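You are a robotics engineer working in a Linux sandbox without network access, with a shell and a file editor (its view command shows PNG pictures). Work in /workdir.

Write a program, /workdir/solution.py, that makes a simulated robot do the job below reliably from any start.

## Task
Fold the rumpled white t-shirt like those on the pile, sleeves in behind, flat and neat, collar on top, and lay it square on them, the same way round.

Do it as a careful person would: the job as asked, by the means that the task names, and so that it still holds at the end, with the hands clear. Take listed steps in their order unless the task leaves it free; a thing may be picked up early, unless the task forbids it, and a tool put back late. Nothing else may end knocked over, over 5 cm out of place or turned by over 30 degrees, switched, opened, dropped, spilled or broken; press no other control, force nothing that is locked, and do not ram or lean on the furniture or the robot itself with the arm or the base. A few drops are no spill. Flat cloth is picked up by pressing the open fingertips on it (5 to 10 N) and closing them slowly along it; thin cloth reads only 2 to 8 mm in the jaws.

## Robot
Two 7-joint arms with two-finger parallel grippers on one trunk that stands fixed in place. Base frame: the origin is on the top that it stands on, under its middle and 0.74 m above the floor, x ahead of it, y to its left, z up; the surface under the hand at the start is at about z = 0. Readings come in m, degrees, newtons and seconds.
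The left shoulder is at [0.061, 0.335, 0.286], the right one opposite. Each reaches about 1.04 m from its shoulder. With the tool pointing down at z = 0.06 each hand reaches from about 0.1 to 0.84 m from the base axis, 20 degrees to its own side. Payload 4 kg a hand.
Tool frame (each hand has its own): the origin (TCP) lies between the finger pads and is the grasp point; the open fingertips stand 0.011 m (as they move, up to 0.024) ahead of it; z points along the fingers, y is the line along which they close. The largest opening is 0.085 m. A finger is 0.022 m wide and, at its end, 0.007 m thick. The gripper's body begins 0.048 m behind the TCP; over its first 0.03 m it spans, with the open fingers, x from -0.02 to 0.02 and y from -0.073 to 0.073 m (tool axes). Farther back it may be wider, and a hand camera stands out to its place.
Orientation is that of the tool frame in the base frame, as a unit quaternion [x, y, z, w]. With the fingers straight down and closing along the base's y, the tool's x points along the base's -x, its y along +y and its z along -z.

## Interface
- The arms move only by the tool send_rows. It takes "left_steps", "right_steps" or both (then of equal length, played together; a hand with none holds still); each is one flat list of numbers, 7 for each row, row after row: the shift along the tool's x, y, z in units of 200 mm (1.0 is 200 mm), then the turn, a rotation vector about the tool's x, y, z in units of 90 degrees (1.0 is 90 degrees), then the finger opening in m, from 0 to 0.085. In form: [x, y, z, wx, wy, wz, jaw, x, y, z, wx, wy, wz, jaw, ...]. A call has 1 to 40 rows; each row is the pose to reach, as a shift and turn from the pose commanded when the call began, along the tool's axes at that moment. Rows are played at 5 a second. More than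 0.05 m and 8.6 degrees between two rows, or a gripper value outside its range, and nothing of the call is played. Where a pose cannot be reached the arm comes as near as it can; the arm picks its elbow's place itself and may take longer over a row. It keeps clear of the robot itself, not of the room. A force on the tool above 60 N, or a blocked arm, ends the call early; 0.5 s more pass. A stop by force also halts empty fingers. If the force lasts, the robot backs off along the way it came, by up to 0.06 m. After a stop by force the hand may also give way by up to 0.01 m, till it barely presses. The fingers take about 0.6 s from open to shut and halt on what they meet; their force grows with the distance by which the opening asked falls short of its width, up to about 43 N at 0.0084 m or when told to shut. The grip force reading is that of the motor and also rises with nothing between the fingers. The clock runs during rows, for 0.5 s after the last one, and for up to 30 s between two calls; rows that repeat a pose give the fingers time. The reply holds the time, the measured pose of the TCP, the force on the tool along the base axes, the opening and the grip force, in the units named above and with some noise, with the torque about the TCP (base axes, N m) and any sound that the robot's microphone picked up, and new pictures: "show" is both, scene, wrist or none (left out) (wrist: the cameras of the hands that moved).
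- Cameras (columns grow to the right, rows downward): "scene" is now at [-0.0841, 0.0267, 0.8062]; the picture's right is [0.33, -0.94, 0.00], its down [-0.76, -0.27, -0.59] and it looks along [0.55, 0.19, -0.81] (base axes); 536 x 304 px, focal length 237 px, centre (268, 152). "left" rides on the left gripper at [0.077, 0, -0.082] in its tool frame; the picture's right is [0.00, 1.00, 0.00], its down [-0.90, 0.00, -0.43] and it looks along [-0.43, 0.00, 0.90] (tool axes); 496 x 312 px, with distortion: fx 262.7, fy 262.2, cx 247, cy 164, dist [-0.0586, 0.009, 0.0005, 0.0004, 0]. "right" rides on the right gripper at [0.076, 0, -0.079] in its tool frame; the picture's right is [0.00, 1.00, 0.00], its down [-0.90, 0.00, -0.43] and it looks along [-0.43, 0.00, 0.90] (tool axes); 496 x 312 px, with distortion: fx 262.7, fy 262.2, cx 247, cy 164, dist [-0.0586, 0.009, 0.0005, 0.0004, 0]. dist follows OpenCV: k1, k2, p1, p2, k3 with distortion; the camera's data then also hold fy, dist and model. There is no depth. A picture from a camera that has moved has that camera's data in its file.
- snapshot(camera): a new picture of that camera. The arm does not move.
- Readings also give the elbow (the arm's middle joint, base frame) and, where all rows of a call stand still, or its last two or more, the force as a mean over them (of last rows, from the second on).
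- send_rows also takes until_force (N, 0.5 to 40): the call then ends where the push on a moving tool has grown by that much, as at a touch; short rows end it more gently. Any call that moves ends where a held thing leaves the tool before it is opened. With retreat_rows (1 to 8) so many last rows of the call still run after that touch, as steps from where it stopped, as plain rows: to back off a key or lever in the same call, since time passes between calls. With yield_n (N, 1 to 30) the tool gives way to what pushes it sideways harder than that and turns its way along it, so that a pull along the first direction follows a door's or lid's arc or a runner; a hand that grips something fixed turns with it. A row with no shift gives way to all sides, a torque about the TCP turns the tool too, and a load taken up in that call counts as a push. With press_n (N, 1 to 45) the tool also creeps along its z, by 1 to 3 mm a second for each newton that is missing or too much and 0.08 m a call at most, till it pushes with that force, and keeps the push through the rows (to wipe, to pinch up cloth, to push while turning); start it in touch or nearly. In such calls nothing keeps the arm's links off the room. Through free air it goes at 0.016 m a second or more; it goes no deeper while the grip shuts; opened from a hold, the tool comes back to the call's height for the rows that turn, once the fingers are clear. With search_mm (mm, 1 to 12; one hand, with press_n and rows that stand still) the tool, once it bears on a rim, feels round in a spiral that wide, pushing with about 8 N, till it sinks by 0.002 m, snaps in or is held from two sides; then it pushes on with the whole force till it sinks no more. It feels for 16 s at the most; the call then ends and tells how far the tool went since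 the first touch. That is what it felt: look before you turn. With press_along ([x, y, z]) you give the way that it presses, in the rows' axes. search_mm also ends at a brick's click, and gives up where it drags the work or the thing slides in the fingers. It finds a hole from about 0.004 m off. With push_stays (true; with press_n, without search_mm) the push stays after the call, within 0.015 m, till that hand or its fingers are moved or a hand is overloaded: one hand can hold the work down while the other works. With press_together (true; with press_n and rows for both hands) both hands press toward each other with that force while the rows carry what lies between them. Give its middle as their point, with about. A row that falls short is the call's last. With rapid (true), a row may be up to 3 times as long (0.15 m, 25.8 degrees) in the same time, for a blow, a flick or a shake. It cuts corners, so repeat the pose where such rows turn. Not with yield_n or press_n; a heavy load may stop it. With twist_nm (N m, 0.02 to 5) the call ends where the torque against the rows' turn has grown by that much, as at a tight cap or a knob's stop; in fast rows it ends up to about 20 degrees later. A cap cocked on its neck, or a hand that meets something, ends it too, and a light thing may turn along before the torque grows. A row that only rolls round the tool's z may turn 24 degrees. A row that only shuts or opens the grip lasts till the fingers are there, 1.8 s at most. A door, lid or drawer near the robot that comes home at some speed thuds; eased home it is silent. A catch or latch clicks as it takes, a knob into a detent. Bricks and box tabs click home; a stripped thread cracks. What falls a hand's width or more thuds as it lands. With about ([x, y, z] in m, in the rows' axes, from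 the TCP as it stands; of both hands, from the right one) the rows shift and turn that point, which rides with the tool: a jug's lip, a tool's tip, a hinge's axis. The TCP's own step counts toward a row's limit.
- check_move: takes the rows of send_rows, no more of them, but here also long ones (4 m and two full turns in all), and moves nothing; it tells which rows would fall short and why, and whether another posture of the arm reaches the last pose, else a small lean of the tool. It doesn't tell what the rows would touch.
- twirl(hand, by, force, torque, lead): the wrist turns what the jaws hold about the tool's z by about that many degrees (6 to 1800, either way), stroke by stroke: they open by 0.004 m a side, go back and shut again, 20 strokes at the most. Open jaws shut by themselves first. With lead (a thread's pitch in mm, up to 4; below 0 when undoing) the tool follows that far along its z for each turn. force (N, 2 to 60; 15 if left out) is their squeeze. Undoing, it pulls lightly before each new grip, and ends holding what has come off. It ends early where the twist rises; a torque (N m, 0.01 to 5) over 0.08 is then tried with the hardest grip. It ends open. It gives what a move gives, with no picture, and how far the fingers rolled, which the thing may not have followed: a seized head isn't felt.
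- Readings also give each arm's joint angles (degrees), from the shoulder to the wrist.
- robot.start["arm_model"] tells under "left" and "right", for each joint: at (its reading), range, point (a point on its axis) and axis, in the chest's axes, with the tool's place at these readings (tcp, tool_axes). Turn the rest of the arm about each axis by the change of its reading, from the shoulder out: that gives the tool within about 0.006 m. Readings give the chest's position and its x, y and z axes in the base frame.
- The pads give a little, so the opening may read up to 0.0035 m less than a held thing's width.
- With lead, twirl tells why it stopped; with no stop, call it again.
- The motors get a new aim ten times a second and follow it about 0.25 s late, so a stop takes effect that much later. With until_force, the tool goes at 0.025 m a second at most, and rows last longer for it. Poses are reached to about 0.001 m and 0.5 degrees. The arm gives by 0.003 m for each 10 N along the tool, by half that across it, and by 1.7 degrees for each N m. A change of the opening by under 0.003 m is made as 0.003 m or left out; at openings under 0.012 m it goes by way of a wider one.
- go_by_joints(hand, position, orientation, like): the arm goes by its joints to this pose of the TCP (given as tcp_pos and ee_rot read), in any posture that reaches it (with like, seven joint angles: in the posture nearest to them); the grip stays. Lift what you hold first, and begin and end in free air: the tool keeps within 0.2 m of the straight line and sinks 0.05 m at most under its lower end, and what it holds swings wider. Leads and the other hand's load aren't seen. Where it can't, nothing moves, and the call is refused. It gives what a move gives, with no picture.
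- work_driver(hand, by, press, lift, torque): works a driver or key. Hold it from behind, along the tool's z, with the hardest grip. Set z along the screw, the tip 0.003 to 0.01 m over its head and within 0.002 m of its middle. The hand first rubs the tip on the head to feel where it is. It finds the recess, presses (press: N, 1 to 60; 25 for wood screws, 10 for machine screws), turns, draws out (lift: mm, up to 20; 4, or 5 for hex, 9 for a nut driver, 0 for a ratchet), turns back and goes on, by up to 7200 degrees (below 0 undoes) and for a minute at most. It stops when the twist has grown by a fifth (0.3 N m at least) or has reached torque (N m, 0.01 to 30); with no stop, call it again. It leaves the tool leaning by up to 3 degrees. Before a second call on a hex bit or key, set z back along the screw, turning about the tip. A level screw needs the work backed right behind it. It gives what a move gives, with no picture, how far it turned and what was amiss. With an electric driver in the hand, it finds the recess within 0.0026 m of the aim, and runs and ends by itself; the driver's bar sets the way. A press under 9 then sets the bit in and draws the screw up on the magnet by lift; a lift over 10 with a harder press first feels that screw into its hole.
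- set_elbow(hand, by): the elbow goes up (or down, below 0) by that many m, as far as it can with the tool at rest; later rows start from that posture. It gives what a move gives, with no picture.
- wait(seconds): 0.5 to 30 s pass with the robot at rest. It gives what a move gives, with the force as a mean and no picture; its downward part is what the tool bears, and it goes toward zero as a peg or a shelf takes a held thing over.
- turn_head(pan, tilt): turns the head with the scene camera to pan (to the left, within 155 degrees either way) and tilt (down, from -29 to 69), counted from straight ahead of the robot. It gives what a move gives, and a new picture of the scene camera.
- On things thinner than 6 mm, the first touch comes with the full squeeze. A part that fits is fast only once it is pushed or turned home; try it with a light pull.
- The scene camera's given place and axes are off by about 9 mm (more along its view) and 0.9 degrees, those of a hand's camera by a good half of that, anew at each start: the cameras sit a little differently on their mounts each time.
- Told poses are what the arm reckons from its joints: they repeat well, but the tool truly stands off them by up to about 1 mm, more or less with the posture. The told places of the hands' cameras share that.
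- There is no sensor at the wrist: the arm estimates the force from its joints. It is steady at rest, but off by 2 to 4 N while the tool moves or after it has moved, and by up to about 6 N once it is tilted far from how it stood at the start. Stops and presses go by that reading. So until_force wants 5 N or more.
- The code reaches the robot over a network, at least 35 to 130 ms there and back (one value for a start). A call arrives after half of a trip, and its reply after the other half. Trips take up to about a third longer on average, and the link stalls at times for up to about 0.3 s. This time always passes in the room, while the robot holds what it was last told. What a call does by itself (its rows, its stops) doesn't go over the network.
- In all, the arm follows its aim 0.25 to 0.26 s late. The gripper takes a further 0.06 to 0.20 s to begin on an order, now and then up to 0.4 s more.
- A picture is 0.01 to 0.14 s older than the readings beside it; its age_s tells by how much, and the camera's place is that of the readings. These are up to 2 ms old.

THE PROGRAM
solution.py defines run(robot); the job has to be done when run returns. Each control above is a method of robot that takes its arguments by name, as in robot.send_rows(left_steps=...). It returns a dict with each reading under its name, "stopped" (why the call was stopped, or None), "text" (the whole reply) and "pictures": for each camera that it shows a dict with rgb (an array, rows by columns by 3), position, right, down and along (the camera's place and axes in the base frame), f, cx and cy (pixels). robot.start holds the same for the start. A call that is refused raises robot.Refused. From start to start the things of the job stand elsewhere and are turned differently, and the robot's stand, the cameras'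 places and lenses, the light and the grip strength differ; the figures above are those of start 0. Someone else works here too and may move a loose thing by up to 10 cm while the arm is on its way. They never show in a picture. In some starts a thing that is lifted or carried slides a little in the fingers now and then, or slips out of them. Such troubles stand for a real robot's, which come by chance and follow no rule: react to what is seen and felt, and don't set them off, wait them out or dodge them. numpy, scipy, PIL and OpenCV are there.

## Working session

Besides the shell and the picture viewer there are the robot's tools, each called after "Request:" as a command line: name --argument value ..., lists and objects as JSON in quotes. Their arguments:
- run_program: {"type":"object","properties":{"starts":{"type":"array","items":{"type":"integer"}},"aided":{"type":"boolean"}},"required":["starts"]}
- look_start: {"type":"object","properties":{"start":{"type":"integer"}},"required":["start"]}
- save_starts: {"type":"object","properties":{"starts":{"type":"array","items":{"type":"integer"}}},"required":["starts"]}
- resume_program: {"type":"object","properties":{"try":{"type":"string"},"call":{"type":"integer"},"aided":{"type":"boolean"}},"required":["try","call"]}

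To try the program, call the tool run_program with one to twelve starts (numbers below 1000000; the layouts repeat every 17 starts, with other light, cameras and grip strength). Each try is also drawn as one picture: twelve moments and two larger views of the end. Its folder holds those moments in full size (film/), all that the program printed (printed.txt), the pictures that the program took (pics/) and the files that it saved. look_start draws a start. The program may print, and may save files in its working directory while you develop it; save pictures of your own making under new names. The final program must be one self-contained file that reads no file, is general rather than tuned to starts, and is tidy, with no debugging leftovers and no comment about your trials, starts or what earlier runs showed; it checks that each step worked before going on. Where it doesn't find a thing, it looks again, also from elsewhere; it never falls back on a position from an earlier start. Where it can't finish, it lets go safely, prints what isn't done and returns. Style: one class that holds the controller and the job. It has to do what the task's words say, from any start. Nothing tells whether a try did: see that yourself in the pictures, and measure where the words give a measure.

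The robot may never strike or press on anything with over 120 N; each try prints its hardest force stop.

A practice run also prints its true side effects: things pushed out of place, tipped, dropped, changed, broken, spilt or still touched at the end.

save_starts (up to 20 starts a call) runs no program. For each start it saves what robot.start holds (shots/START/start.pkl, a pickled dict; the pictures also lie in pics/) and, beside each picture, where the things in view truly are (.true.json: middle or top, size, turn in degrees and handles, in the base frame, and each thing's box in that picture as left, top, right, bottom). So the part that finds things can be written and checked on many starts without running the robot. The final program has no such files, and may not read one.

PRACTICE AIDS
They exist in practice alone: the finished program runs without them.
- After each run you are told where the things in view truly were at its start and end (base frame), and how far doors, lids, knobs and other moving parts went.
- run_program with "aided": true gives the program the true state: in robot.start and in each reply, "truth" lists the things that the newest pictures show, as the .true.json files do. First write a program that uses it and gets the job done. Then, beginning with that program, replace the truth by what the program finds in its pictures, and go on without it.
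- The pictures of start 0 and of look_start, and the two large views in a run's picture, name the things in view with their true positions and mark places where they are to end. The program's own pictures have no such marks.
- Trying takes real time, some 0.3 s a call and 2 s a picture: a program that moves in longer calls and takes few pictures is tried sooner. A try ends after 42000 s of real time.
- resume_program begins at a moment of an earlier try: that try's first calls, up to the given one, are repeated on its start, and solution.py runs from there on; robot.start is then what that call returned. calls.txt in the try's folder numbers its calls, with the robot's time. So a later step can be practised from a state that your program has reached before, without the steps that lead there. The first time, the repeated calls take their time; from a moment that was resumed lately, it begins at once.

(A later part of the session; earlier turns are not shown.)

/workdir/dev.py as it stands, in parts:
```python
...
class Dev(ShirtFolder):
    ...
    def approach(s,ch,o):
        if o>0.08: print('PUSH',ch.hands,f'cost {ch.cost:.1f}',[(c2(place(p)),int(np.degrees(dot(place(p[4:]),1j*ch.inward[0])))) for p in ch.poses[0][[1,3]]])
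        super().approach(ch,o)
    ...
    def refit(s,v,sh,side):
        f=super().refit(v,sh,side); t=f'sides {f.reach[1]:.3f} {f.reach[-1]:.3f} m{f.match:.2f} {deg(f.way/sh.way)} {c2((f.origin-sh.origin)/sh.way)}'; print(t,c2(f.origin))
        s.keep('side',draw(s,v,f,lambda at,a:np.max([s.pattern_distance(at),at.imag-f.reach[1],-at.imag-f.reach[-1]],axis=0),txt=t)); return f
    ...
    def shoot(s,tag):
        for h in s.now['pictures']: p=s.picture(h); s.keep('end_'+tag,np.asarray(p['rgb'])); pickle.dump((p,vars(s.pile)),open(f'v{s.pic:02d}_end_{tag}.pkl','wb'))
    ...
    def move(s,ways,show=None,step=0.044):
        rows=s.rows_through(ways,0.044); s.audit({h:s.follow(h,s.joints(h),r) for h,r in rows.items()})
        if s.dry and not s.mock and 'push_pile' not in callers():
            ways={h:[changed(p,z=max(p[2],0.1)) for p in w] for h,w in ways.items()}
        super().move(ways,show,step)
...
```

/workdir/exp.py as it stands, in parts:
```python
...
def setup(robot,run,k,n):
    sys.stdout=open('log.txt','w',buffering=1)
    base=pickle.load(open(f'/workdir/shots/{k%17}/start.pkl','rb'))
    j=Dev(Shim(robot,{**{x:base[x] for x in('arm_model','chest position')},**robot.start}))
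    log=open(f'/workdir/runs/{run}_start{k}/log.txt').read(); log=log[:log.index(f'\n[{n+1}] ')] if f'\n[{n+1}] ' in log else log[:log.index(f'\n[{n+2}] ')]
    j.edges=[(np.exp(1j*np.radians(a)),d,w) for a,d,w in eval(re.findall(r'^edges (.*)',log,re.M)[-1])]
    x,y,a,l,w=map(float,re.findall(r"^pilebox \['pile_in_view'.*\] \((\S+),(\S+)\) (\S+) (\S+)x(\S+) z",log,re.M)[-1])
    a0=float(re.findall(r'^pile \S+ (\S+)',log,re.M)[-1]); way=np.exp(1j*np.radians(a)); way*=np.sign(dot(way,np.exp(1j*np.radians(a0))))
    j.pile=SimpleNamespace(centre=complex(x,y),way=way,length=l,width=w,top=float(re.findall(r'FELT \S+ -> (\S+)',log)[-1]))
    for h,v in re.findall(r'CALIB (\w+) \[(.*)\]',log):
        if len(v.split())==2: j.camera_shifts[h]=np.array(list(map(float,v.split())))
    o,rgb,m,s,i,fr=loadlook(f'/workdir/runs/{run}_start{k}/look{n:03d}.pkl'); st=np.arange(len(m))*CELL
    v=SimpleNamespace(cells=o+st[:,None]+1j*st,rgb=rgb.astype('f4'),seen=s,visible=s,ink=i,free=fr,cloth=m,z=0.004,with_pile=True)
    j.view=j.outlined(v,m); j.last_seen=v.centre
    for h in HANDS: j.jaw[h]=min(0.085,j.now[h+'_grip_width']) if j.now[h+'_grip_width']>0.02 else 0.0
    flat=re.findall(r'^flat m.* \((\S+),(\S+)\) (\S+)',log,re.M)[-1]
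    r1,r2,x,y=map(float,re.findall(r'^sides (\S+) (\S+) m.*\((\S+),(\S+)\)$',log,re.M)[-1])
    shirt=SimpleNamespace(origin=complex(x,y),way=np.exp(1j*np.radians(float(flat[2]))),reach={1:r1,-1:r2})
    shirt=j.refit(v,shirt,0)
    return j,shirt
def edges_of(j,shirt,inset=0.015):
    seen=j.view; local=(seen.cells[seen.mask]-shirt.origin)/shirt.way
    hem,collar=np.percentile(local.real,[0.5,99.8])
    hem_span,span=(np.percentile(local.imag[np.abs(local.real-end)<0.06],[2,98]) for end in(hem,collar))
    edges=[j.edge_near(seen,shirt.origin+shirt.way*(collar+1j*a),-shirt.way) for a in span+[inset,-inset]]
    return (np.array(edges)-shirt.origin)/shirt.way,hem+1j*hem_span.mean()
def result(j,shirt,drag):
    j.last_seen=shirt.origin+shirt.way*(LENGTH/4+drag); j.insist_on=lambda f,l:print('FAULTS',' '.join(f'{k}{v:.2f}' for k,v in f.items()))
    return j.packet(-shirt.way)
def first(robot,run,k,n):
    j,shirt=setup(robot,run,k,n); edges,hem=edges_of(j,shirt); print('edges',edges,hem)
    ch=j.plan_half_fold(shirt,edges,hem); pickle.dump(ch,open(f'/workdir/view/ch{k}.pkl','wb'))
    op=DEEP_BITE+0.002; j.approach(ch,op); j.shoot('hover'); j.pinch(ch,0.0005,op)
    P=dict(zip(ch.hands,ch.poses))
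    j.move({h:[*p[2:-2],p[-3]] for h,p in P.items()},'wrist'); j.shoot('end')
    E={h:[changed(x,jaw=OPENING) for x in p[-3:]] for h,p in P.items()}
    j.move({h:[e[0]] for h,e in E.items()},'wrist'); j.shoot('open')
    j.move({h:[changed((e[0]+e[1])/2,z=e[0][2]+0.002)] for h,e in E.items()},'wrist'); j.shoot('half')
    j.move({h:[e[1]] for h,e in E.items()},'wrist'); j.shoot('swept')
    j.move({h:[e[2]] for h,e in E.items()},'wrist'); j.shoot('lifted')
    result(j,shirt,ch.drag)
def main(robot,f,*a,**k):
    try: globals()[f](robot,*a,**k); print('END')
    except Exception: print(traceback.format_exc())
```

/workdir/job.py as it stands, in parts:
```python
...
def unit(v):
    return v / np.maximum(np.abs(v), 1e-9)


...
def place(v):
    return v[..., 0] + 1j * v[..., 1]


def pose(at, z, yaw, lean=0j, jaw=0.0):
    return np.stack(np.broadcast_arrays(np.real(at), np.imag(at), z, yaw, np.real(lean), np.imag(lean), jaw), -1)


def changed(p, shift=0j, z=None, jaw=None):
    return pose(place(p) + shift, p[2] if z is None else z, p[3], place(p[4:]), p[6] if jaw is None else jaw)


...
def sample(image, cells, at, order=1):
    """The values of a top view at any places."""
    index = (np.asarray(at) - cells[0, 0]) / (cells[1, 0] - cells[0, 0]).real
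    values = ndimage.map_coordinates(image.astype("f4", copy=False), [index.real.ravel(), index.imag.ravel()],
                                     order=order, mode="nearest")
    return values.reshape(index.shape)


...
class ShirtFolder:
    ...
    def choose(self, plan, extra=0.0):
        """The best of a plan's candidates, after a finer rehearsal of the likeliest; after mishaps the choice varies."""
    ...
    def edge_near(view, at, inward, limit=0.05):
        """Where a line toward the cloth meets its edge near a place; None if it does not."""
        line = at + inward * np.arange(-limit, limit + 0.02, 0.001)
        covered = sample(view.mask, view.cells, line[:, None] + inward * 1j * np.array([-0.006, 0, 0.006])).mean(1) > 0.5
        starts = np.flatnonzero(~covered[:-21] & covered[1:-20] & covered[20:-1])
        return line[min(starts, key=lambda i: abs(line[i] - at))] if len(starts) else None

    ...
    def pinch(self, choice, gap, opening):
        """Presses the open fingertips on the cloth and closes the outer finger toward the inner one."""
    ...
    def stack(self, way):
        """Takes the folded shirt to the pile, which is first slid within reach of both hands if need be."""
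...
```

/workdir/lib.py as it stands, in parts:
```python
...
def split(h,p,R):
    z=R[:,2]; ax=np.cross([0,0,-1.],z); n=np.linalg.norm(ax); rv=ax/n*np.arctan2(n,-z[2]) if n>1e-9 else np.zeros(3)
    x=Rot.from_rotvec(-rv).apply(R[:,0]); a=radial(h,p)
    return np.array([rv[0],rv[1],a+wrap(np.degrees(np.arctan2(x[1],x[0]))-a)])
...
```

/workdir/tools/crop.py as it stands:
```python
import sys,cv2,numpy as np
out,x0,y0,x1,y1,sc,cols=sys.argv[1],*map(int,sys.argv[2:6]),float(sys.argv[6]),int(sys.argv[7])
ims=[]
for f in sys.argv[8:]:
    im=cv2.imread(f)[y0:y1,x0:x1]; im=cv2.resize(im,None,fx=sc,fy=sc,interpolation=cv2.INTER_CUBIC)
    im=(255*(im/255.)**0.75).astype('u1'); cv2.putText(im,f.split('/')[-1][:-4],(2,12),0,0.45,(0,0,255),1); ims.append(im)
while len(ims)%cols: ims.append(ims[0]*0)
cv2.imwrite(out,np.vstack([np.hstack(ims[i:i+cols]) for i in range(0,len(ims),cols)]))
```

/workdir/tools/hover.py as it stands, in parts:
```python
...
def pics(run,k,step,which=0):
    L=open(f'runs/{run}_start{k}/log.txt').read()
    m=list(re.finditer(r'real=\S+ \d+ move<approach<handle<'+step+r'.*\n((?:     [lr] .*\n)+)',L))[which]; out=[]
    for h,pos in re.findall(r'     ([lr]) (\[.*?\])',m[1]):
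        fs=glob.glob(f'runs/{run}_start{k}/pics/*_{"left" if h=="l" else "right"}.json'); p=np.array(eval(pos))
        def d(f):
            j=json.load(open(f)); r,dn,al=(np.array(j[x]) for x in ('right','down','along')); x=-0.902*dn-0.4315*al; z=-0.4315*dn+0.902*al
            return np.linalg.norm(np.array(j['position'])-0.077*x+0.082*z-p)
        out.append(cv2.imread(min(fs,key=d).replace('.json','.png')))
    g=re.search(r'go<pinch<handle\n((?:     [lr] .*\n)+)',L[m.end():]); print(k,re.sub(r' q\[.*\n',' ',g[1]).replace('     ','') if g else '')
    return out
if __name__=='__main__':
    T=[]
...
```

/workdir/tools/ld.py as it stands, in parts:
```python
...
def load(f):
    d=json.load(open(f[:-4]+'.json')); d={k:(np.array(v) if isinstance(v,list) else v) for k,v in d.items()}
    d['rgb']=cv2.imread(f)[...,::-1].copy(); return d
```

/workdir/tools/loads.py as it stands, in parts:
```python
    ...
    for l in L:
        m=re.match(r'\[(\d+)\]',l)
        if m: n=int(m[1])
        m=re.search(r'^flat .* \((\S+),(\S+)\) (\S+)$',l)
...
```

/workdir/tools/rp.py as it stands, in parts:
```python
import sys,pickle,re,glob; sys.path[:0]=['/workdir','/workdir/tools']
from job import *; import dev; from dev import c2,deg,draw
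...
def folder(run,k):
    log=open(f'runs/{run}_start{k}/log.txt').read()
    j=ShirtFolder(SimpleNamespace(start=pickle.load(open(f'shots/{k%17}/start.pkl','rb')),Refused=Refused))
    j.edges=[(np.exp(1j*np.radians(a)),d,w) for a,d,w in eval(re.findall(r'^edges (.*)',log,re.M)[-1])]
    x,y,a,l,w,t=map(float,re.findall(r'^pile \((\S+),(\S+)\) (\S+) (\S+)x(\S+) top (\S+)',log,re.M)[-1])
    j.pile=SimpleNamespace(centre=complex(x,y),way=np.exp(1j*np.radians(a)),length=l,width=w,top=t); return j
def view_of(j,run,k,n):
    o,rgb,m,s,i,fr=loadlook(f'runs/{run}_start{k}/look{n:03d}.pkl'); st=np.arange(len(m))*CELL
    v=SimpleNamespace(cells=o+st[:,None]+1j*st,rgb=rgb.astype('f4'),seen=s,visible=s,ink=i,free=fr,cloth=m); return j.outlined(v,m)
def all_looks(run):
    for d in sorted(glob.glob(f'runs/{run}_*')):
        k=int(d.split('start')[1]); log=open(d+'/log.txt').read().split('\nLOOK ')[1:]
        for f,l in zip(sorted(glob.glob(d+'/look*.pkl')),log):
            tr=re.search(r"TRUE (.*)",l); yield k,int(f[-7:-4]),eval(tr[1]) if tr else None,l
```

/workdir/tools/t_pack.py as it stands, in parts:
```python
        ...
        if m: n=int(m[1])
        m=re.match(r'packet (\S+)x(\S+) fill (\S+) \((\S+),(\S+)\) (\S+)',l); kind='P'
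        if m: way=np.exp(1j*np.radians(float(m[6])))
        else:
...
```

View /workdir/view/s.png

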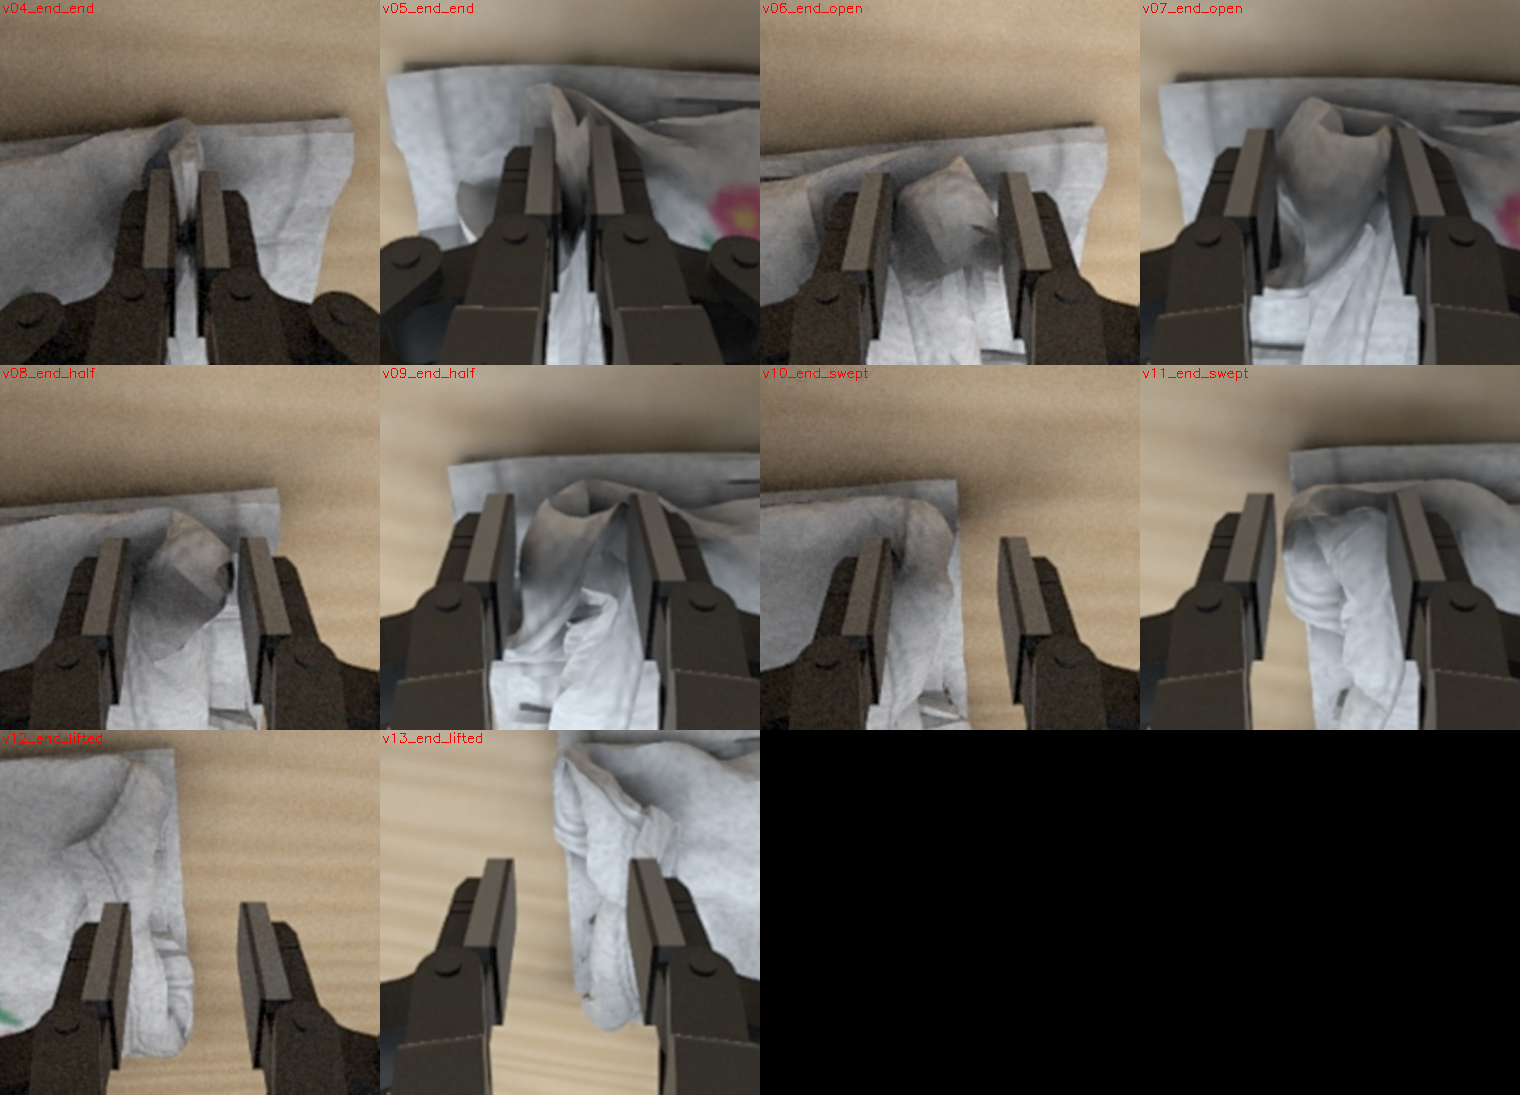

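```bash
cd /workdir && cat >> exp.py <<'EOF'
def release(robot,run,k,n,keys):
    """keys: (forward, inward, dz, jaw[, tilt]) from the end pose"""
    j,shirt=setup(robot,run,k,n); ch=pickle.load(open(f'/workdir/view/ch{k}.pkl','rb')); print(keys)
    for h in HANDS: j.jaw[h]=0.0
    P=dict(zip(ch.hands,ch.poses)); mid=place(ch.poses[:,-3]).mean(); ways={}
    for h,p in P.items():
        e=p[-3]; fw=-shirt.way; inw=unit(mid-place(e)); ways[h]=[]
        for f,i,dz,jaw,*t in keys:
            q=changed(e,f*fw+i*inw,e[2]+dz,jaw)
            if t:
                lean=place(q[4:]); new=lean-fw*dot(lean,fw)-fw*np.radians(t[0]); d=0.024*(lean-new)
                q=pose(place(q)+d,q[2]-0.024*(np.cos(abs(lean))-np.cos(abs(new))),q[3],new,jaw)
            ways[h].append(q)
        ways[h].append(changed(ways[h][-1],z=HOVER))
    j.move(ways,'wrist'); j.shoot('lifted'); result(j,shirt,ch.drag); j.shoot('top')
EOF
cat > tools/setv.sh <<'EOF'
#!/bin/bash
cat > /workdir/solution.py <<EOT
import sys,os
sys.path.insert(0,'/workdir')
def run(robot):
    import exp
    exp.main(robot,$1)
EOT
EOF
chmod +x tools/setv.sh; tools/setv.sh "'release','022',422,130,[(0,0,0,0.03),(0.04,0,0,0.03),(0.08,0,0,0.03)]"; cat runs/023_start422/calls.txt | tail -15
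```

```text
129 415.0 s go_by_joints
130 416.4 s send_rows
131 429.3 s go_by_joints
132 433.2 s go_by_joints
133 434.6 s send_rows
134 434.8 s check_move
135 438.0 s send_rows
136 442.1 s send_rows
137 443.4 s send_rows
138 444.3 s send_rows
139 445.1 s send_rows
140 446.3 s send_rows
141 449.0 s go_by_joints
142 453.2 s go_by_joints
143 454.5 s send_rows
```

Request:
resume_program --try "023_start422" --call 136 --aided true

```text
start 422: the program ran to its end; ended at 453 s after 4 calls; force stops 0; side effects: none; picture: runs/024_start422/film.png
truly, at the start (base frame, m): white printed t-shirt middle [0.326, 0.342, 0.024], its own corners (two of the hem, then the upper outer ends) [[0.347, 0.364, 0.001], [0.322, 0.362, 0.001], [0.298, 0.295, 0.001], [0.296, 0.418, 0.007]], the middle of its top edge [0.359, 0.291, 0.01], 24% lying open; folded t-shirt middle [0.561, 0.576, 0.031], turned -139.0 degrees; folded t-shirt middle [0.568, 0.569, 0.01], turned -141.0 degrees
truly, at the end (base frame, m): white printed t-shirt middle [0.401, 0.228, 0.014], its own corners (two of the hem, then the upper outer ends) [[0.421, 0.324, 0.01], [0.466, 0.294, 0.016], [0.473, 0.203, 0.014], [0.412, 0.224, 0.008]], the middle of its top edge [0.427, 0.266, 0.037], 25% lying open; folded t-shirt middle [0.561, 0.576, 0.031], turned -139.0 degrees; folded t-shirt middle [0.568, 0.569, 0.01], turned -141.0 degrees
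```

```bash
cd /workdir && cat > tools/last.sh <<'EOF'
#!/bin/bash
cd /workdir; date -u; fs=""
for d in $(ls -d runs/*_start* | tail -${1:-1}); do echo $d $(grep -a "^\[(\|^{\|^packet\|^FAULTS\|Error\|Mishap" $d/log.txt | cut -c1-170) $(grep -ao "'top_z': [0-9.]*" $d/log.txt | tail -1); fs="$fs $(ls $d/v*end_top.png)"; done
python3 tools/crop.py view/s.png 110 20 390 290 1.1 5 $fs
EOF
chmod +x tools/last.sh; tools/last.sh
```

```text
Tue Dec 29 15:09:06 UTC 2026
runs/024_start422 [(0, 0, 0, 0.03), (0.04, 0, 0, 0.03), (0.08, 0, 0, 0.03)] packet 0.197x0.181 fill 0.90 (0.398,0.228) 57 FAULTS pleats0.59 bulges0.38 middle0.62 corners0.70 size0.95 'top_z': 0.064
```

```bash
cd /workdir && python3 tools/crop.py view/s.png 0 0 496 312 1.5 2 runs/023_start422/pics/*left.png runs/024_start422/v*end_*.png 2>&1 | tail -1; python3 tools/crop.py view/s.png 0 0 496 312 1.5 2 runs/024_start422/v*end_*.png; ls runs/024_start422/film runs/024_start422/pics
```

```text
runs/024_start422/film:
00_415s.png
01_415s.png
02_415s.png
03_438s.png
04_438s.png
05_438s.png
06_438s.png
07_438s.png
08_438s.png
09_453s.png
10_453s.png
11_453s.png

runs/024_start422/pics:
173_left.json
173_left.png
173_right.json
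173_right.png
174_left.json
174_left.png
174_right.json
174_right.png
177_right.json
177_right.png
```

View /workdir/view/s.png

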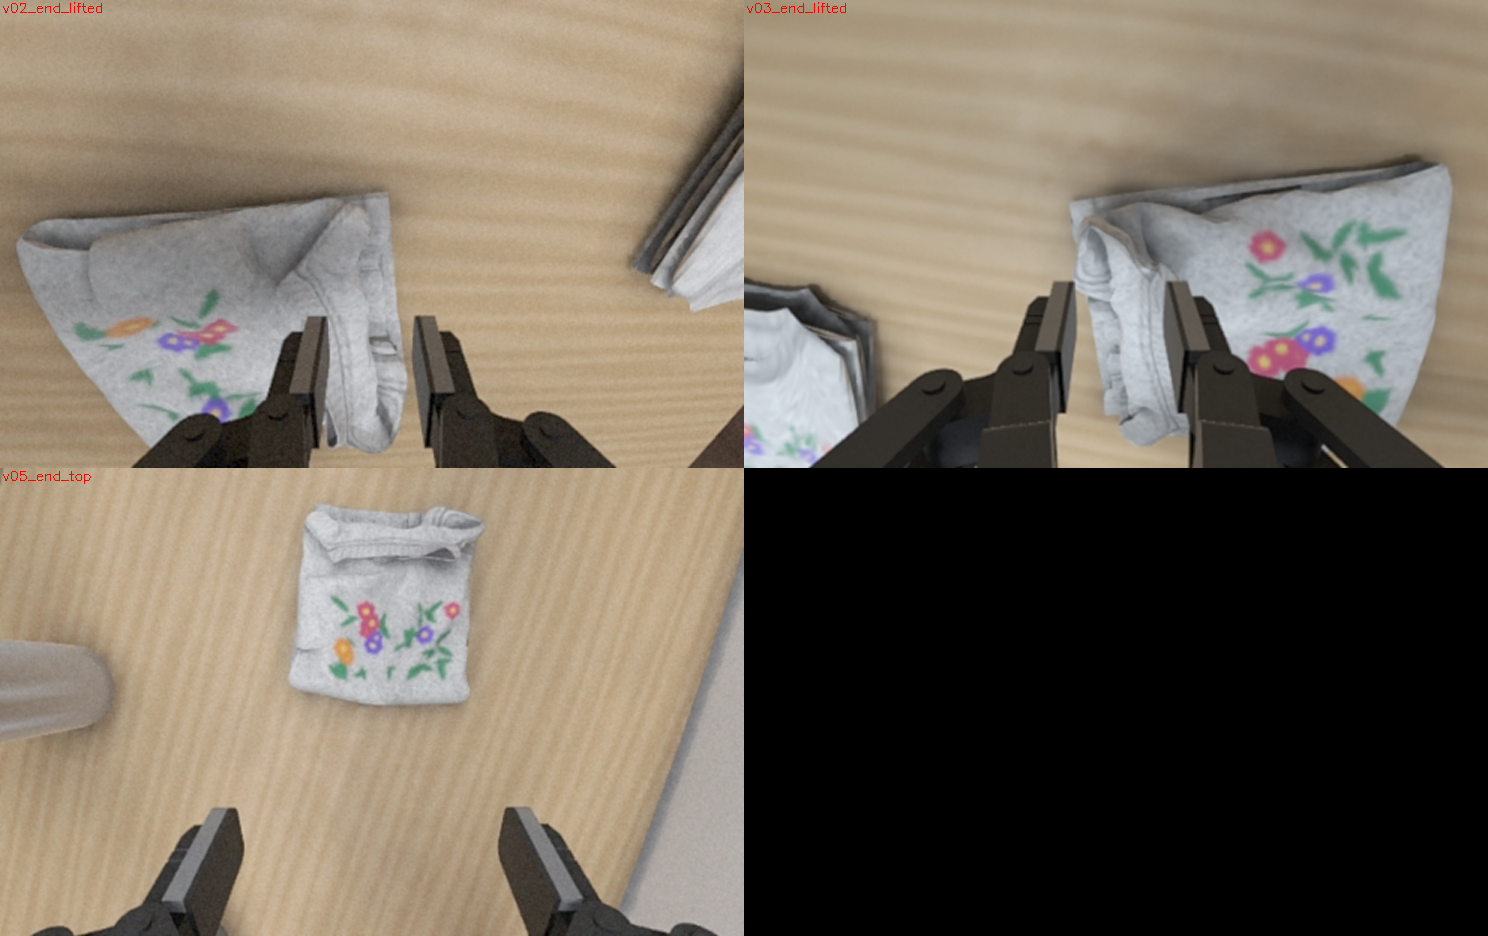

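```bash
cd /workdir && tools/setv.sh "'release','022',422,130,[(0,0,0,0.035),(0.008,0.01,0.018,0.035),(0.04,0.02,0.022,0.035),(0.07,0.02,0.018,0.035)]"
```

```text
(no output)
```

Request:
resume_program --try "023_start422" --call 136

```text
start 422: the program ran to its end; ended at 456 s after 5 calls; force stops 0; side effects: none; picture: runs/025_start422/film.png
truly, at the start (base frame, m): white printed t-shirt middle [0.326, 0.342, 0.024], its own corners (two of the hem, then the upper outer ends) [[0.347, 0.364, 0.001], [0.322, 0.362, 0.001], [0.298, 0.295, 0.001], [0.296, 0.418, 0.007]], the middle of its top edge [0.359, 0.291, 0.01], 24% lying open; folded t-shirt middle [0.561, 0.576, 0.031], turned -139.0 degrees; folded t-shirt middle [0.568, 0.569, 0.01], turned -141.0 degrees
truly, at the end (base frame, m): white printed t-shirt middle [0.361, 0.187, 0.014], its own corners (two of the hem, then the upper outer ends) [[0.385, 0.284, 0.01], [0.436, 0.246, 0.013], [0.43, 0.153, 0.014], [0.372, 0.183, 0.008]], the middle of its top edge [0.401, 0.243, 0.023], 25% lying open; folded t-shirt middle [0.561, 0.576, 0.031], turned -139.0 degrees; folded t-shirt middle [0.568, 0.569, 0.01], turned -141.0 degrees
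```

```bash
cd /workdir && tools/setv.sh "'release','022',422,130,[(0,0,0.004,0,25),(0,0,0.004,0.035,25),(0.025,0,0.01,0.035,25),(0.05,0,0.018,0.035,25)]"
```

```text
(no output)
```

Request:
resume_program --try "023_start422" --call 136

```text
start 422: the program ran to its end; ended at 444 s after 1 calls; force stops 0; side effects: kid tee is still touched; picture: runs/026_start422/film.png
truly, at the start (base frame, m): white printed t-shirt middle [0.326, 0.342, 0.024], its own corners (two of the hem, then the upper outer ends) [[0.347, 0.364, 0.001], [0.322, 0.362, 0.001], [0.298, 0.295, 0.001], [0.296, 0.418, 0.007]], the middle of its top edge [0.359, 0.291, 0.01], 24% lying open; folded t-shirt middle [0.561, 0.576, 0.031], turned -139.0 degrees; folded t-shirt middle [0.568, 0.569, 0.01], turned -141.0 degrees
truly, at the end (base frame, m): white printed t-shirt middle [0.361, 0.186, 0.013], its own corners (two of the hem, then the upper outer ends) [[0.386, 0.285, 0.011], [0.436, 0.245, 0.016], [0.432, 0.153, 0.012], [0.374, 0.184, 0.008]], the middle of its top edge [0.378, 0.215, 0.026], 25% lying open; folded t-shirt middle [0.561, 0.576, 0.031], turned -139.0 degrees; folded t-shirt middle [0.568, 0.569, 0.01], turned -141.0 degrees
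```

```bash
cd /workdir && tools/last.sh 2
```

```text
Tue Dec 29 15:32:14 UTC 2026
runs/025_start422 [(0, 0, 0, 0.035), (0.008, 0.01, 0.018, 0.035), (0.04, 0.02, 0.022, 0.035), (0.07, 0.02, 0.018, 0.035)] packet 0.198x0.180 fill 0.92 (0.359,0.189) 52 FAULTS pleats0.81 bulges0.32 middle0.65 corners0.56 size0.92
runs/026_start422 [(0, 0, 0.004, 0, 25), (0, 0, 0.004, 0.035, 25), (0.025, 0, 0.01, 0.035, 25), (0.05, 0, 0.018, 0.035, 25)] raise Mishap(f"a move ended early: {self.now['stopped'] or 'out of reach'}") job.Mishap: a move ended early: out of reachls: cannot access 'runs/026_start422/v*end_top.png': No such file or directory
```

View /workdir/view/s.png

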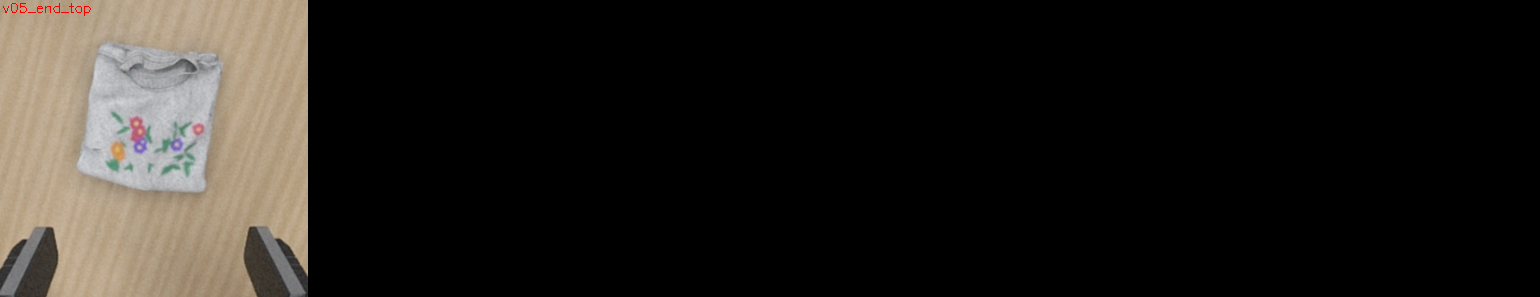

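```bash
cd /workdir && ls -l --time-style=full-iso runs/02[3-6]_start422/log.txt runs/02[3-6]_start422/film.png | cut -c30-; grep -a "real=" runs/025_start422/log.txt runs/026_start422/log.txt | cut -c1-120; python3 tools/crop.py view/s.png 100 20 400 300 2 3 runs/025_start422/v*end_*.png
```

```text
210 1970-01-01 00:00:00.000000000 +0000 runs/023_start422/film.png
885 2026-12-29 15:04:09.595018105 +0000 runs/023_start422/log.txt
028 1970-01-01 00:00:00.000000000 +0000 runs/024_start422/film.png
445 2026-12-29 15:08:40.017475782 +0000 runs/024_start422/log.txt
571 1970-01-01 00:00:00.000000000 +0000 runs/025_start422/film.png
234 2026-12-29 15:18:30.646684682 +0000 runs/025_start422/log.txt
230 1970-01-01 00:00:00.000000000 +0000 runs/026_start422/film.png
188 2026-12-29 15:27:33.651077325 +0000 runs/026_start422/log.txt
runs/025_start422/log.txt:[1] t=444.4 real=157 6 move
runs/025_start422/log.txt:[2] t=447.6 real=19 go_by_joints travel<shoot_from<watch<look
runs/025_start422/log.txt:[3] t=450.2 real=5 go_by_joints travel<shoot_from<watch<look
runs/025_start422/log.txt:[4] t=454.6 real=6 go_by_joints travel<shoot_from<watch<look
runs/025_start422/log.txt:[5] t=456.3 real=15 1 move<shoot_from<watch<look
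runs/026_start422/log.txt:[1] t=444.3 real=180 10 move
```

View /workdir/view/s.png

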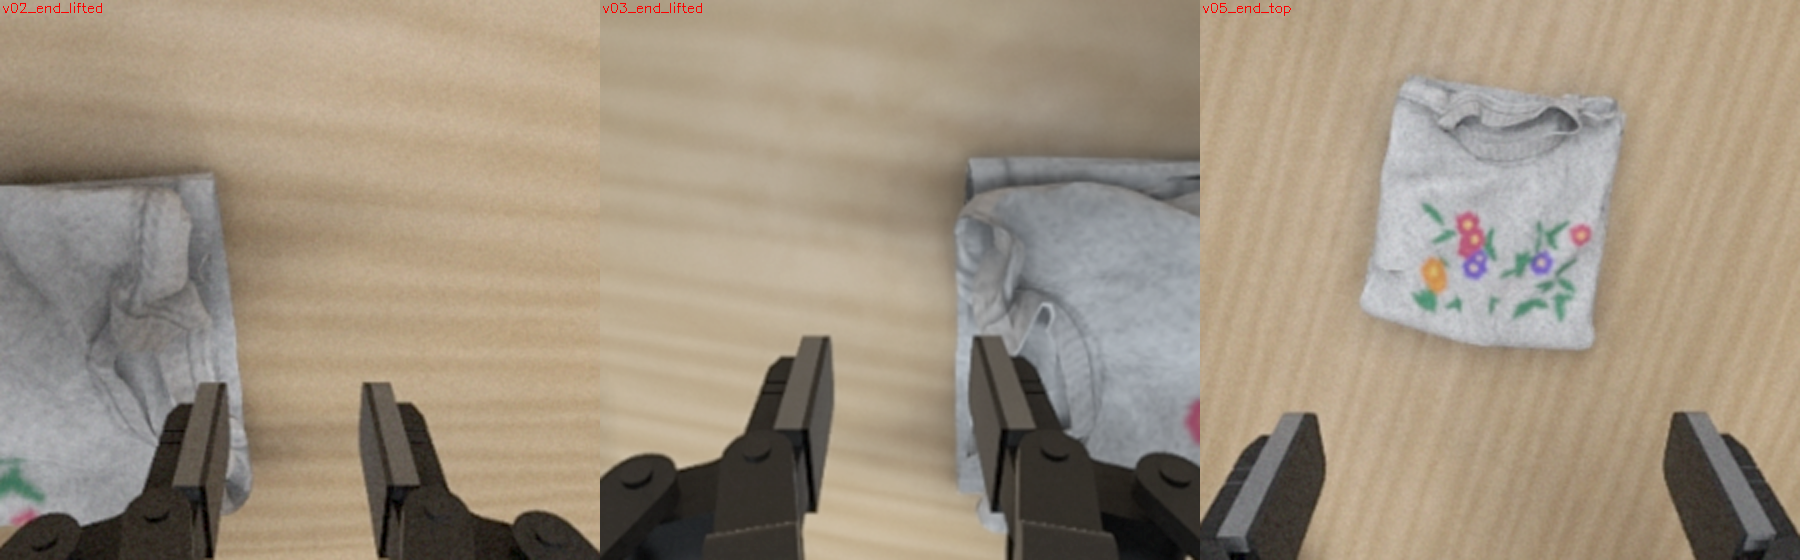

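```bash
cd /workdir && cat >> exp.py <<'EOF'
STD=[(0,0,0,0.03),(0.0225,0,0.002,0.03),(0.045,0,0.01,0.03)]
def full(robot,run,k,n,bite=0.044,slack=(0,0,0,0,0,0),keys=STD,drag=0.1,d=0.004,twist=0,inset=0.015,tilt=-0.12,height=0.75,rapid=False,side=False,extra=0.002):
    j,shirt=setup(robot,run,k,n); print(dict(bite=bite,slack=slack,keys=keys if keys!=STD else 'STD',twist=twist,d=d,side=side,rapid=rapid,extra=extra)); edges,hem=edges_of(j,shirt,inset)
    off=edges.imag-edges.imag.mean(); sg=np.sign(off)[:,None]; inward=-np.exp(1j*twist*sg)
    held=edges[:,None]+bite*inward
    if side: held=edges[:,None]-side+1j*sg*(inset-bite); inward=-1j*sg
    back=(edges[:,None]-held).real; off=held.imag-held.imag.mean()
    radius=(hem-d+back+1j*(off+0.004*sg)-held)/2; arc=np.r_[0,ARC]
    z=FINGER+height*np.abs(radius)*np.sin(arc)+0.008+0.01*arc/np.pi
    at=np.c_[held,held+drag+radius*(1-np.cos(arc))-1j*sg*np.array(slack)]; z=np.c_[[FINGER,FINGER],z]
    plan=j.plan((shirt.origin+shirt.way*at)[None],z[None],(shirt.way*inward)[None],0.045,FINE_LEANS+1j*tilt); ch=j.choose(plan); print('cost',ch.cost,np.round(ch.poses,3))
    op=bite+extra; j.approach(ch,op); j.pinch(ch,0.0005,op)
    P=dict(zip(ch.hands,ch.poses)); mid=place(ch.poses[:,-3]).mean(); ways={}; fw=-shirt.way
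    for h,p in P.items():
        e=p[-3]; inw=unit(mid-place(e)); ways[h]=[*p[2:-2],e]+[changed(e,f*fw+i*inw,e[2]+dz,jaw) for f,i,dz,jaw in keys]
        ways[h].append(changed(ways[h][-1],z=HOVER))
    j.move(ways,'wrist'); j.shoot('lifted'); result(j,shirt,drag); j.shoot('top')
EOF
tools/setv.sh "'full','022',422,130,slack=(0,0,0.012,0.018,0.016,0)"
```

```text
(no output)
```

Request:
resume_program --try "022_start422" --call 130

```text
start 422: the program ran to its end; ended at 445 s after 9 calls; force stops 0; side effects: none; picture: runs/027_start422/film.png
truly, at the start (base frame, m): white printed t-shirt middle [0.326, 0.342, 0.024], its own corners (two of the hem, then the upper outer ends) [[0.347, 0.364, 0.001], [0.322, 0.362, 0.001], [0.298, 0.295, 0.001], [0.296, 0.418, 0.007]], the middle of its top edge [0.359, 0.291, 0.01], 24% lying open; folded t-shirt middle [0.561, 0.576, 0.031], turned -139.0 degrees; folded t-shirt middle [0.568, 0.569, 0.01], turned -141.0 degrees
truly, at the end (base frame, m): white printed t-shirt middle [0.367, 0.196, 0.014], its own corners (two of the hem, then the upper outer ends) [[0.393, 0.291, 0.01], [0.436, 0.256, 0.016], [0.436, 0.169, 0.014], [0.38, 0.182, 0.016]], the middle of its top edge [0.403, 0.237, 0.031], 24% lying open; folded t-shirt middle [0.561, 0.576, 0.031], turned -139.0 degrees; folded t-shirt middle [0.568, 0.569, 0.01], turned -141.0 degrees
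```

```bash
cd /workdir && tools/setv.sh "'full','022',422,130,bite=0.028"
```

```text
(no output)
```

Request:
resume_program --try "022_start422" --call 130

```text
start 422: the program ran to its end; ended at 445 s after 9 calls; force stops 0; side effects: none; picture: runs/028_start422/film.png
truly, at the start (base frame, m): white printed t-shirt middle [0.326, 0.342, 0.024], its own corners (two of the hem, then the upper outer ends) [[0.347, 0.364, 0.001], [0.322, 0.362, 0.001], [0.298, 0.295, 0.001], [0.296, 0.418, 0.007]], the middle of its top edge [0.359, 0.291, 0.01], 24% lying open; folded t-shirt middle [0.561, 0.576, 0.031], turned -139.0 degrees; folded t-shirt middle [0.568, 0.569, 0.01], turned -141.0 degrees
truly, at the end (base frame, m): white printed t-shirt middle [0.352, 0.181, 0.014], its own corners (two of the hem, then the upper outer ends) [[0.38, 0.283, 0.011], [0.43, 0.244, 0.018], [0.406, 0.163, 0.014], [0.357, 0.166, 0.007]], the middle of its top edge [0.404, 0.235, 0.038], 26% lying open; folded t-shirt middle [0.561, 0.576, 0.031], turned -139.0 degrees; folded t-shirt middle [0.568, 0.569, 0.01], turned -141.0 degrees
```

```bash
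cd /workdir && tools/last.sh 2; grep -a " w0" runs/028*/log.txt | sed -n 5,6p;  python3 tools/crop.py view/s.png 100 20 400 300 1.7 3 runs/02[78]_start422/v*end_*.png
```

```text
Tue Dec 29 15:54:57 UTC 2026
runs/027_start422 {'bite': 0.044, 'slack': (0, 0, 0.012, 0.018, 0.016, 0), 'keys': 'STD', 'twist': 0, 'd': 0.004, 'side': False, 'rapid': False, 'extra': 0.002} packet 0.197x0.180 fill 0.91 (0.364,0.198) 51 FAULTS pleats0.56 bulges0.47 middle0.69 corners0.62 size0.96
runs/028_start422 {'bite': 0.028, 'slack': (0, 0, 0, 0, 0, 0), 'keys': 'STD', 'twist': 0, 'd': 0.004, 'side': False, 'rapid': False, 'extra': 0.002} packet 0.199x0.185 fill 0.94 (0.354,0.185) 51 FAULTS pleats0.09 bulges0.27 middle0.80 corners0.45 size0.85
     l [0.286, -0.007, 0.028] F[-2.4, 0.4, 4.1] w0.0038 g31.0 q[46, 44, -19, 106, 25, 43, -41]
     r [0.176, 0.094, 0.029] F[-0.9, -2.6, 5.6] w0.0058 g4.8 q[87, 42, 4, 108, 20, 33, 38]
```

View /workdir/view/s.png

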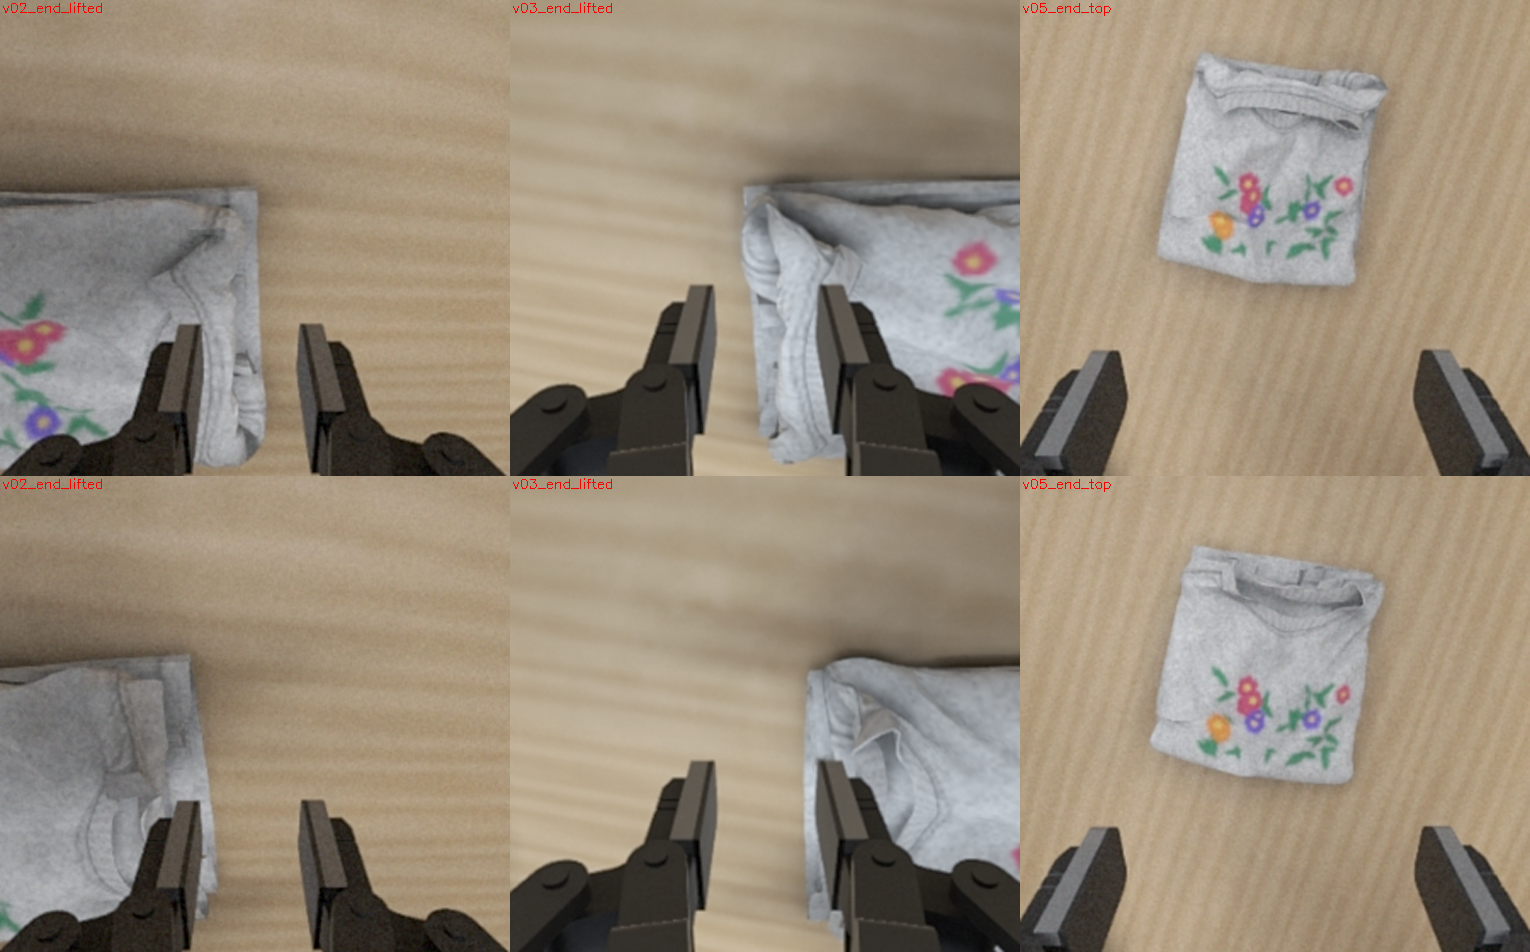

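```bash
cd /workdir && cat > /tmp/t6.py <<'EOF'
import sys; sys.path[:0]=['/workdir','/workdir/tools']
from rp import *
rows=[];ims=[]
for run in sys.argv[1:]:
  for d in sorted(glob.glob(f'runs/{run}_*')):
    k=int(d.split('start')[1]); log=open(d+'/log.txt').read()
    try: j=folder(run,k)
    except Exception: continue
    for m in re.finditer(r'\nHANDLE fold_in_half (.*)',log):
        pre,post=log[:m.start()],log[m.end():m.end()+9000]
        n=int(re.findall(r'\n\[(\d+)\]',pre[:pre.rindex('\nLOOK')])[-1])
        pk=re.search(r'\npacket (\S+)x(\S+)',post)
        if not pk or 'HANDLE' in post[:pk.start()]: continue
        tz=re.findall(r"'top_z': ([0-9.]+)",post[:pk.start()])
        flat=re.findall(r'^flat m.* \((\S+),(\S+)\) (\S+)',pre,re.M)[-1]
        r1,r2,x,y=map(float,re.findall(r'^sides (\S+) (\S+) m.*\((\S+),(\S+)\)$',pre,re.M)[-1])
        v=view_of(j,run,k,n); sh=j.refit(v,SimpleNamespace(origin=complex(x,y),way=np.exp(1j*np.radians(float(flat[2]))),reach={1:r1,-1:r2}),0)
        local=(v.cells[v.mask]-sh.origin)/sh.way; hem,col=np.percentile(local.real,[0.5,99.8])
        span=np.percentile(local.imag[np.abs(local.real-col)<0.06],[2,98])
        e=[j.edge_near(v,sh.origin+sh.way*(col+1j*a),-sh.way) for a in span+[0.015,-0.015]]
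        e=(np.array(e)-sh.origin)/sh.way
        p=re.search(r'pinch<handle\n.* w(\S+) g(\S+).*\n.* w(\S+) g(\S+)',post); drag=re.search(r'DRAG (\S+)',post)
        last=re.findall(r'laid by (\w+)',pre)[-1]
        rows.append((float(pk[1]),f"{run}/{k}/{n} L{pk[1]} top{tz[-1] if tz else ''} len{col-hem:.3f} e{e[0].real-hem:.3f},{e[1].real-hem:.3f} at{e[0].imag:.3f},{e[1].imag:.3f} w{p[1]},{p[3]} g{p[2]},{p[4]} drag{drag and drag[1]} {last}"))
        at=sh.origin+sh.way*(np.arange(0.45,0.3,-0.001)[:,None]+1j*np.arange(0.11,-0.11,-0.001))
        im=np.stack([sample(v.rgb[...,c],v.cells,at) for c in range(3)],-1); im=np.clip((im-60)*1.5,0,255).astype('u1').copy()
        cv2.putText(im,f'{k}/{n} L{pk[1]}',(2,12),0,0.45,(255,0,0),1); ims.append(im[...,::-1])
o=np.argsort([r[0] for r in rows])
for i in o: print(rows[i][1])
ims=[ims[i] for i in o]
while len(ims)%7: ims.append(ims[0]*0)
cv2.imwrite('view/s.png',np.vstack([np.hstack(ims[i:i+7]) for i in range(0,len(ims),7)]))
EOF
python3 /tmp/t6.py 022
```

```text
022/412/368 L0.197 top0.049 len0.426 e0.403,0.428 at-0.074,0.062 w0.0059,0.0055 g14.4,20.0 drag0.05 hem
022/422/130 L0.198 top0.058 len0.412 e0.402,0.406 at-0.072,0.068 w0.0058,0.0045 g20.3,30.5 drag0.1 hem
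022/415/577 L0.199 top0.066 len0.423 e0.421,0.412 at-0.069,0.078 w0.0033,0.0044 g5.4,33.4 drag0.05 hem
022/411/145 L0.199 top0.06 len0.415 e0.409,0.413 at-0.074,0.060 w0.0046,0.0032 g44.6,44.6 drag0.0 hem
022/420/294 L0.200 top0.055 len0.423 e0.420,0.421 at-0.068,0.065 w0.0042,0.0065 g40.3,11.1 drag0.15 hem
022/413/322 L0.202 top0.053 len0.429 e0.396,0.431 at-0.072,0.064 w0.0071,0.0068 g10.6,3.7 drag0.15 shoulders
022/409/154 L0.203 top0.046 len0.412 e0.404,0.412 at-0.074,0.071 w0.0044,0.0065 g40.8,4.6 drag0.05 hem
022/422/206 L0.203 top0.046 len0.418 e0.405,0.420 at-0.057,0.075 w0.0045,0.0035 g31.4,31.0 drag0.0 hem
022/418/196 L0.205 top0.043 len0.423 e0.414,0.414 at-0.085,0.071 w0.0046,0.0061 g28.7,12.5 drag0.1 shoulders
022/412/451 L0.205 top0.057 len0.427 e0.418,0.422 at-0.070,0.074 w0.0082,0.0082 g3.7,5.9 drag0.1 hem
022/422/444 L0.205 top0.053 len0.418 e0.410,0.418 at-0.070,0.064 w0.0061,0.0064 g20.0,23.8 drag0.1 shoulders
022/424/325 L0.210 top0.066 len0.431 e0.407,0.429 at-0.072,0.066 w0.006,0.0043 g14.1,24.8 drag0.05 hem
022/415/449 L0.210 top0.053 len0.425 e0.415,0.427 at-0.074,0.062 w0.0048,0.0029 g26.7,9.7 drag0.1 shoulders
022/421/144 L0.210 top0.046 len0.429 e0.433,0.415 at-0.063,0.077 w0.0047,0.0043 g5.6,30.1 drag0.1 hem
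022/413/114 L0.210 top0.042 len0.433 e0.424,0.430 at-0.077,0.059 w0.0065,0.0048 g13.2,8.9 drag0.1 hem
022/411/280 L0.210 top0.045 len0.426 e0.424,0.422 at-0.067,0.068 w0.0066,0.0035 g5.1,38.5 drag0.0 hem
022/409/367 L0.212 top0.035 len0.420 e0.416,0.413 at-0.071,0.076 w0.0065,0.0047 g7.8,40.7 drag0.05 hem
022/424/238 L0.212 top0.041 len0.429 e0.418,0.428 at-0.072,0.075 w0.004,0.0043 g31.9,7.8 drag0.1 shoulders
022/418/368 L0.213 top0.042 len0.429 e0.414,0.429 at-0.079,0.062 w0.0057,0.0061 g20.1,20.0 drag0.05 hem
022/412/194 L0.213 top0.035 len0.428 e0.418,0.420 at-0.076,0.075 w0.0062,0.0059 g11.2,13.0 drag0.05 shoulders
022/416/215 L0.213 top0.047 len0.437 e0.429,0.438 at-0.088,0.049 w0.0038,0.0083 g40.1,5.1 drag0.1 hem
022/424/109 L0.214 top0.042 len0.440 e0.414,0.431 at-0.081,0.072 w0.0048,0.0048 g18.8,21.2 drag0.05 hem
022/421/279 L0.214 top0.042 len0.429 e0.417,0.429 at-0.076,0.070 w0.0058,0.0043 g7.2,29.8 drag0.1 shoulders
022/421/445 L0.214 top0.042 len0.431 e0.422,0.430 at-0.079,0.064 w0.0043,0.0058 g18.4,5.7 drag0.1 hem
022/420/168 L0.215 top0.042 len0.426 e0.421,0.421 at-0.071,0.074 w0.0046,0.0049 g10.2,23.7 drag0.15 hem
022/416/433 L0.215 top0.049 len0.431 e0.422,0.423 at-0.081,0.070 w0.0058,0.0038 g9.5,32.9 drag0.15 shoulders
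022/414/557 L0.215 top0.045 len0.440 e0.437,0.431 at-0.076,0.063 w0.0065,0.004 g9.2,30.8 drag0.05 hem
022/414/213 L0.215 top0.039 len0.435 e0.425,0.427 at-0.082,0.066 w0.0036,0.0061 g30.6,10.4 drag0.05 shoulders
022/424/409 L0.215 top0.041 len0.430 e0.404,0.437 at-0.081,0.059 w0.006,0.0048 g7.1,31.8 drag0.05 hem
022/415/178 L0.219 top0.046 len0.434 e0.423,0.430 at-0.073,0.073 w0.0053,0.0048 g6.5,11.8 drag0.0 hem
```

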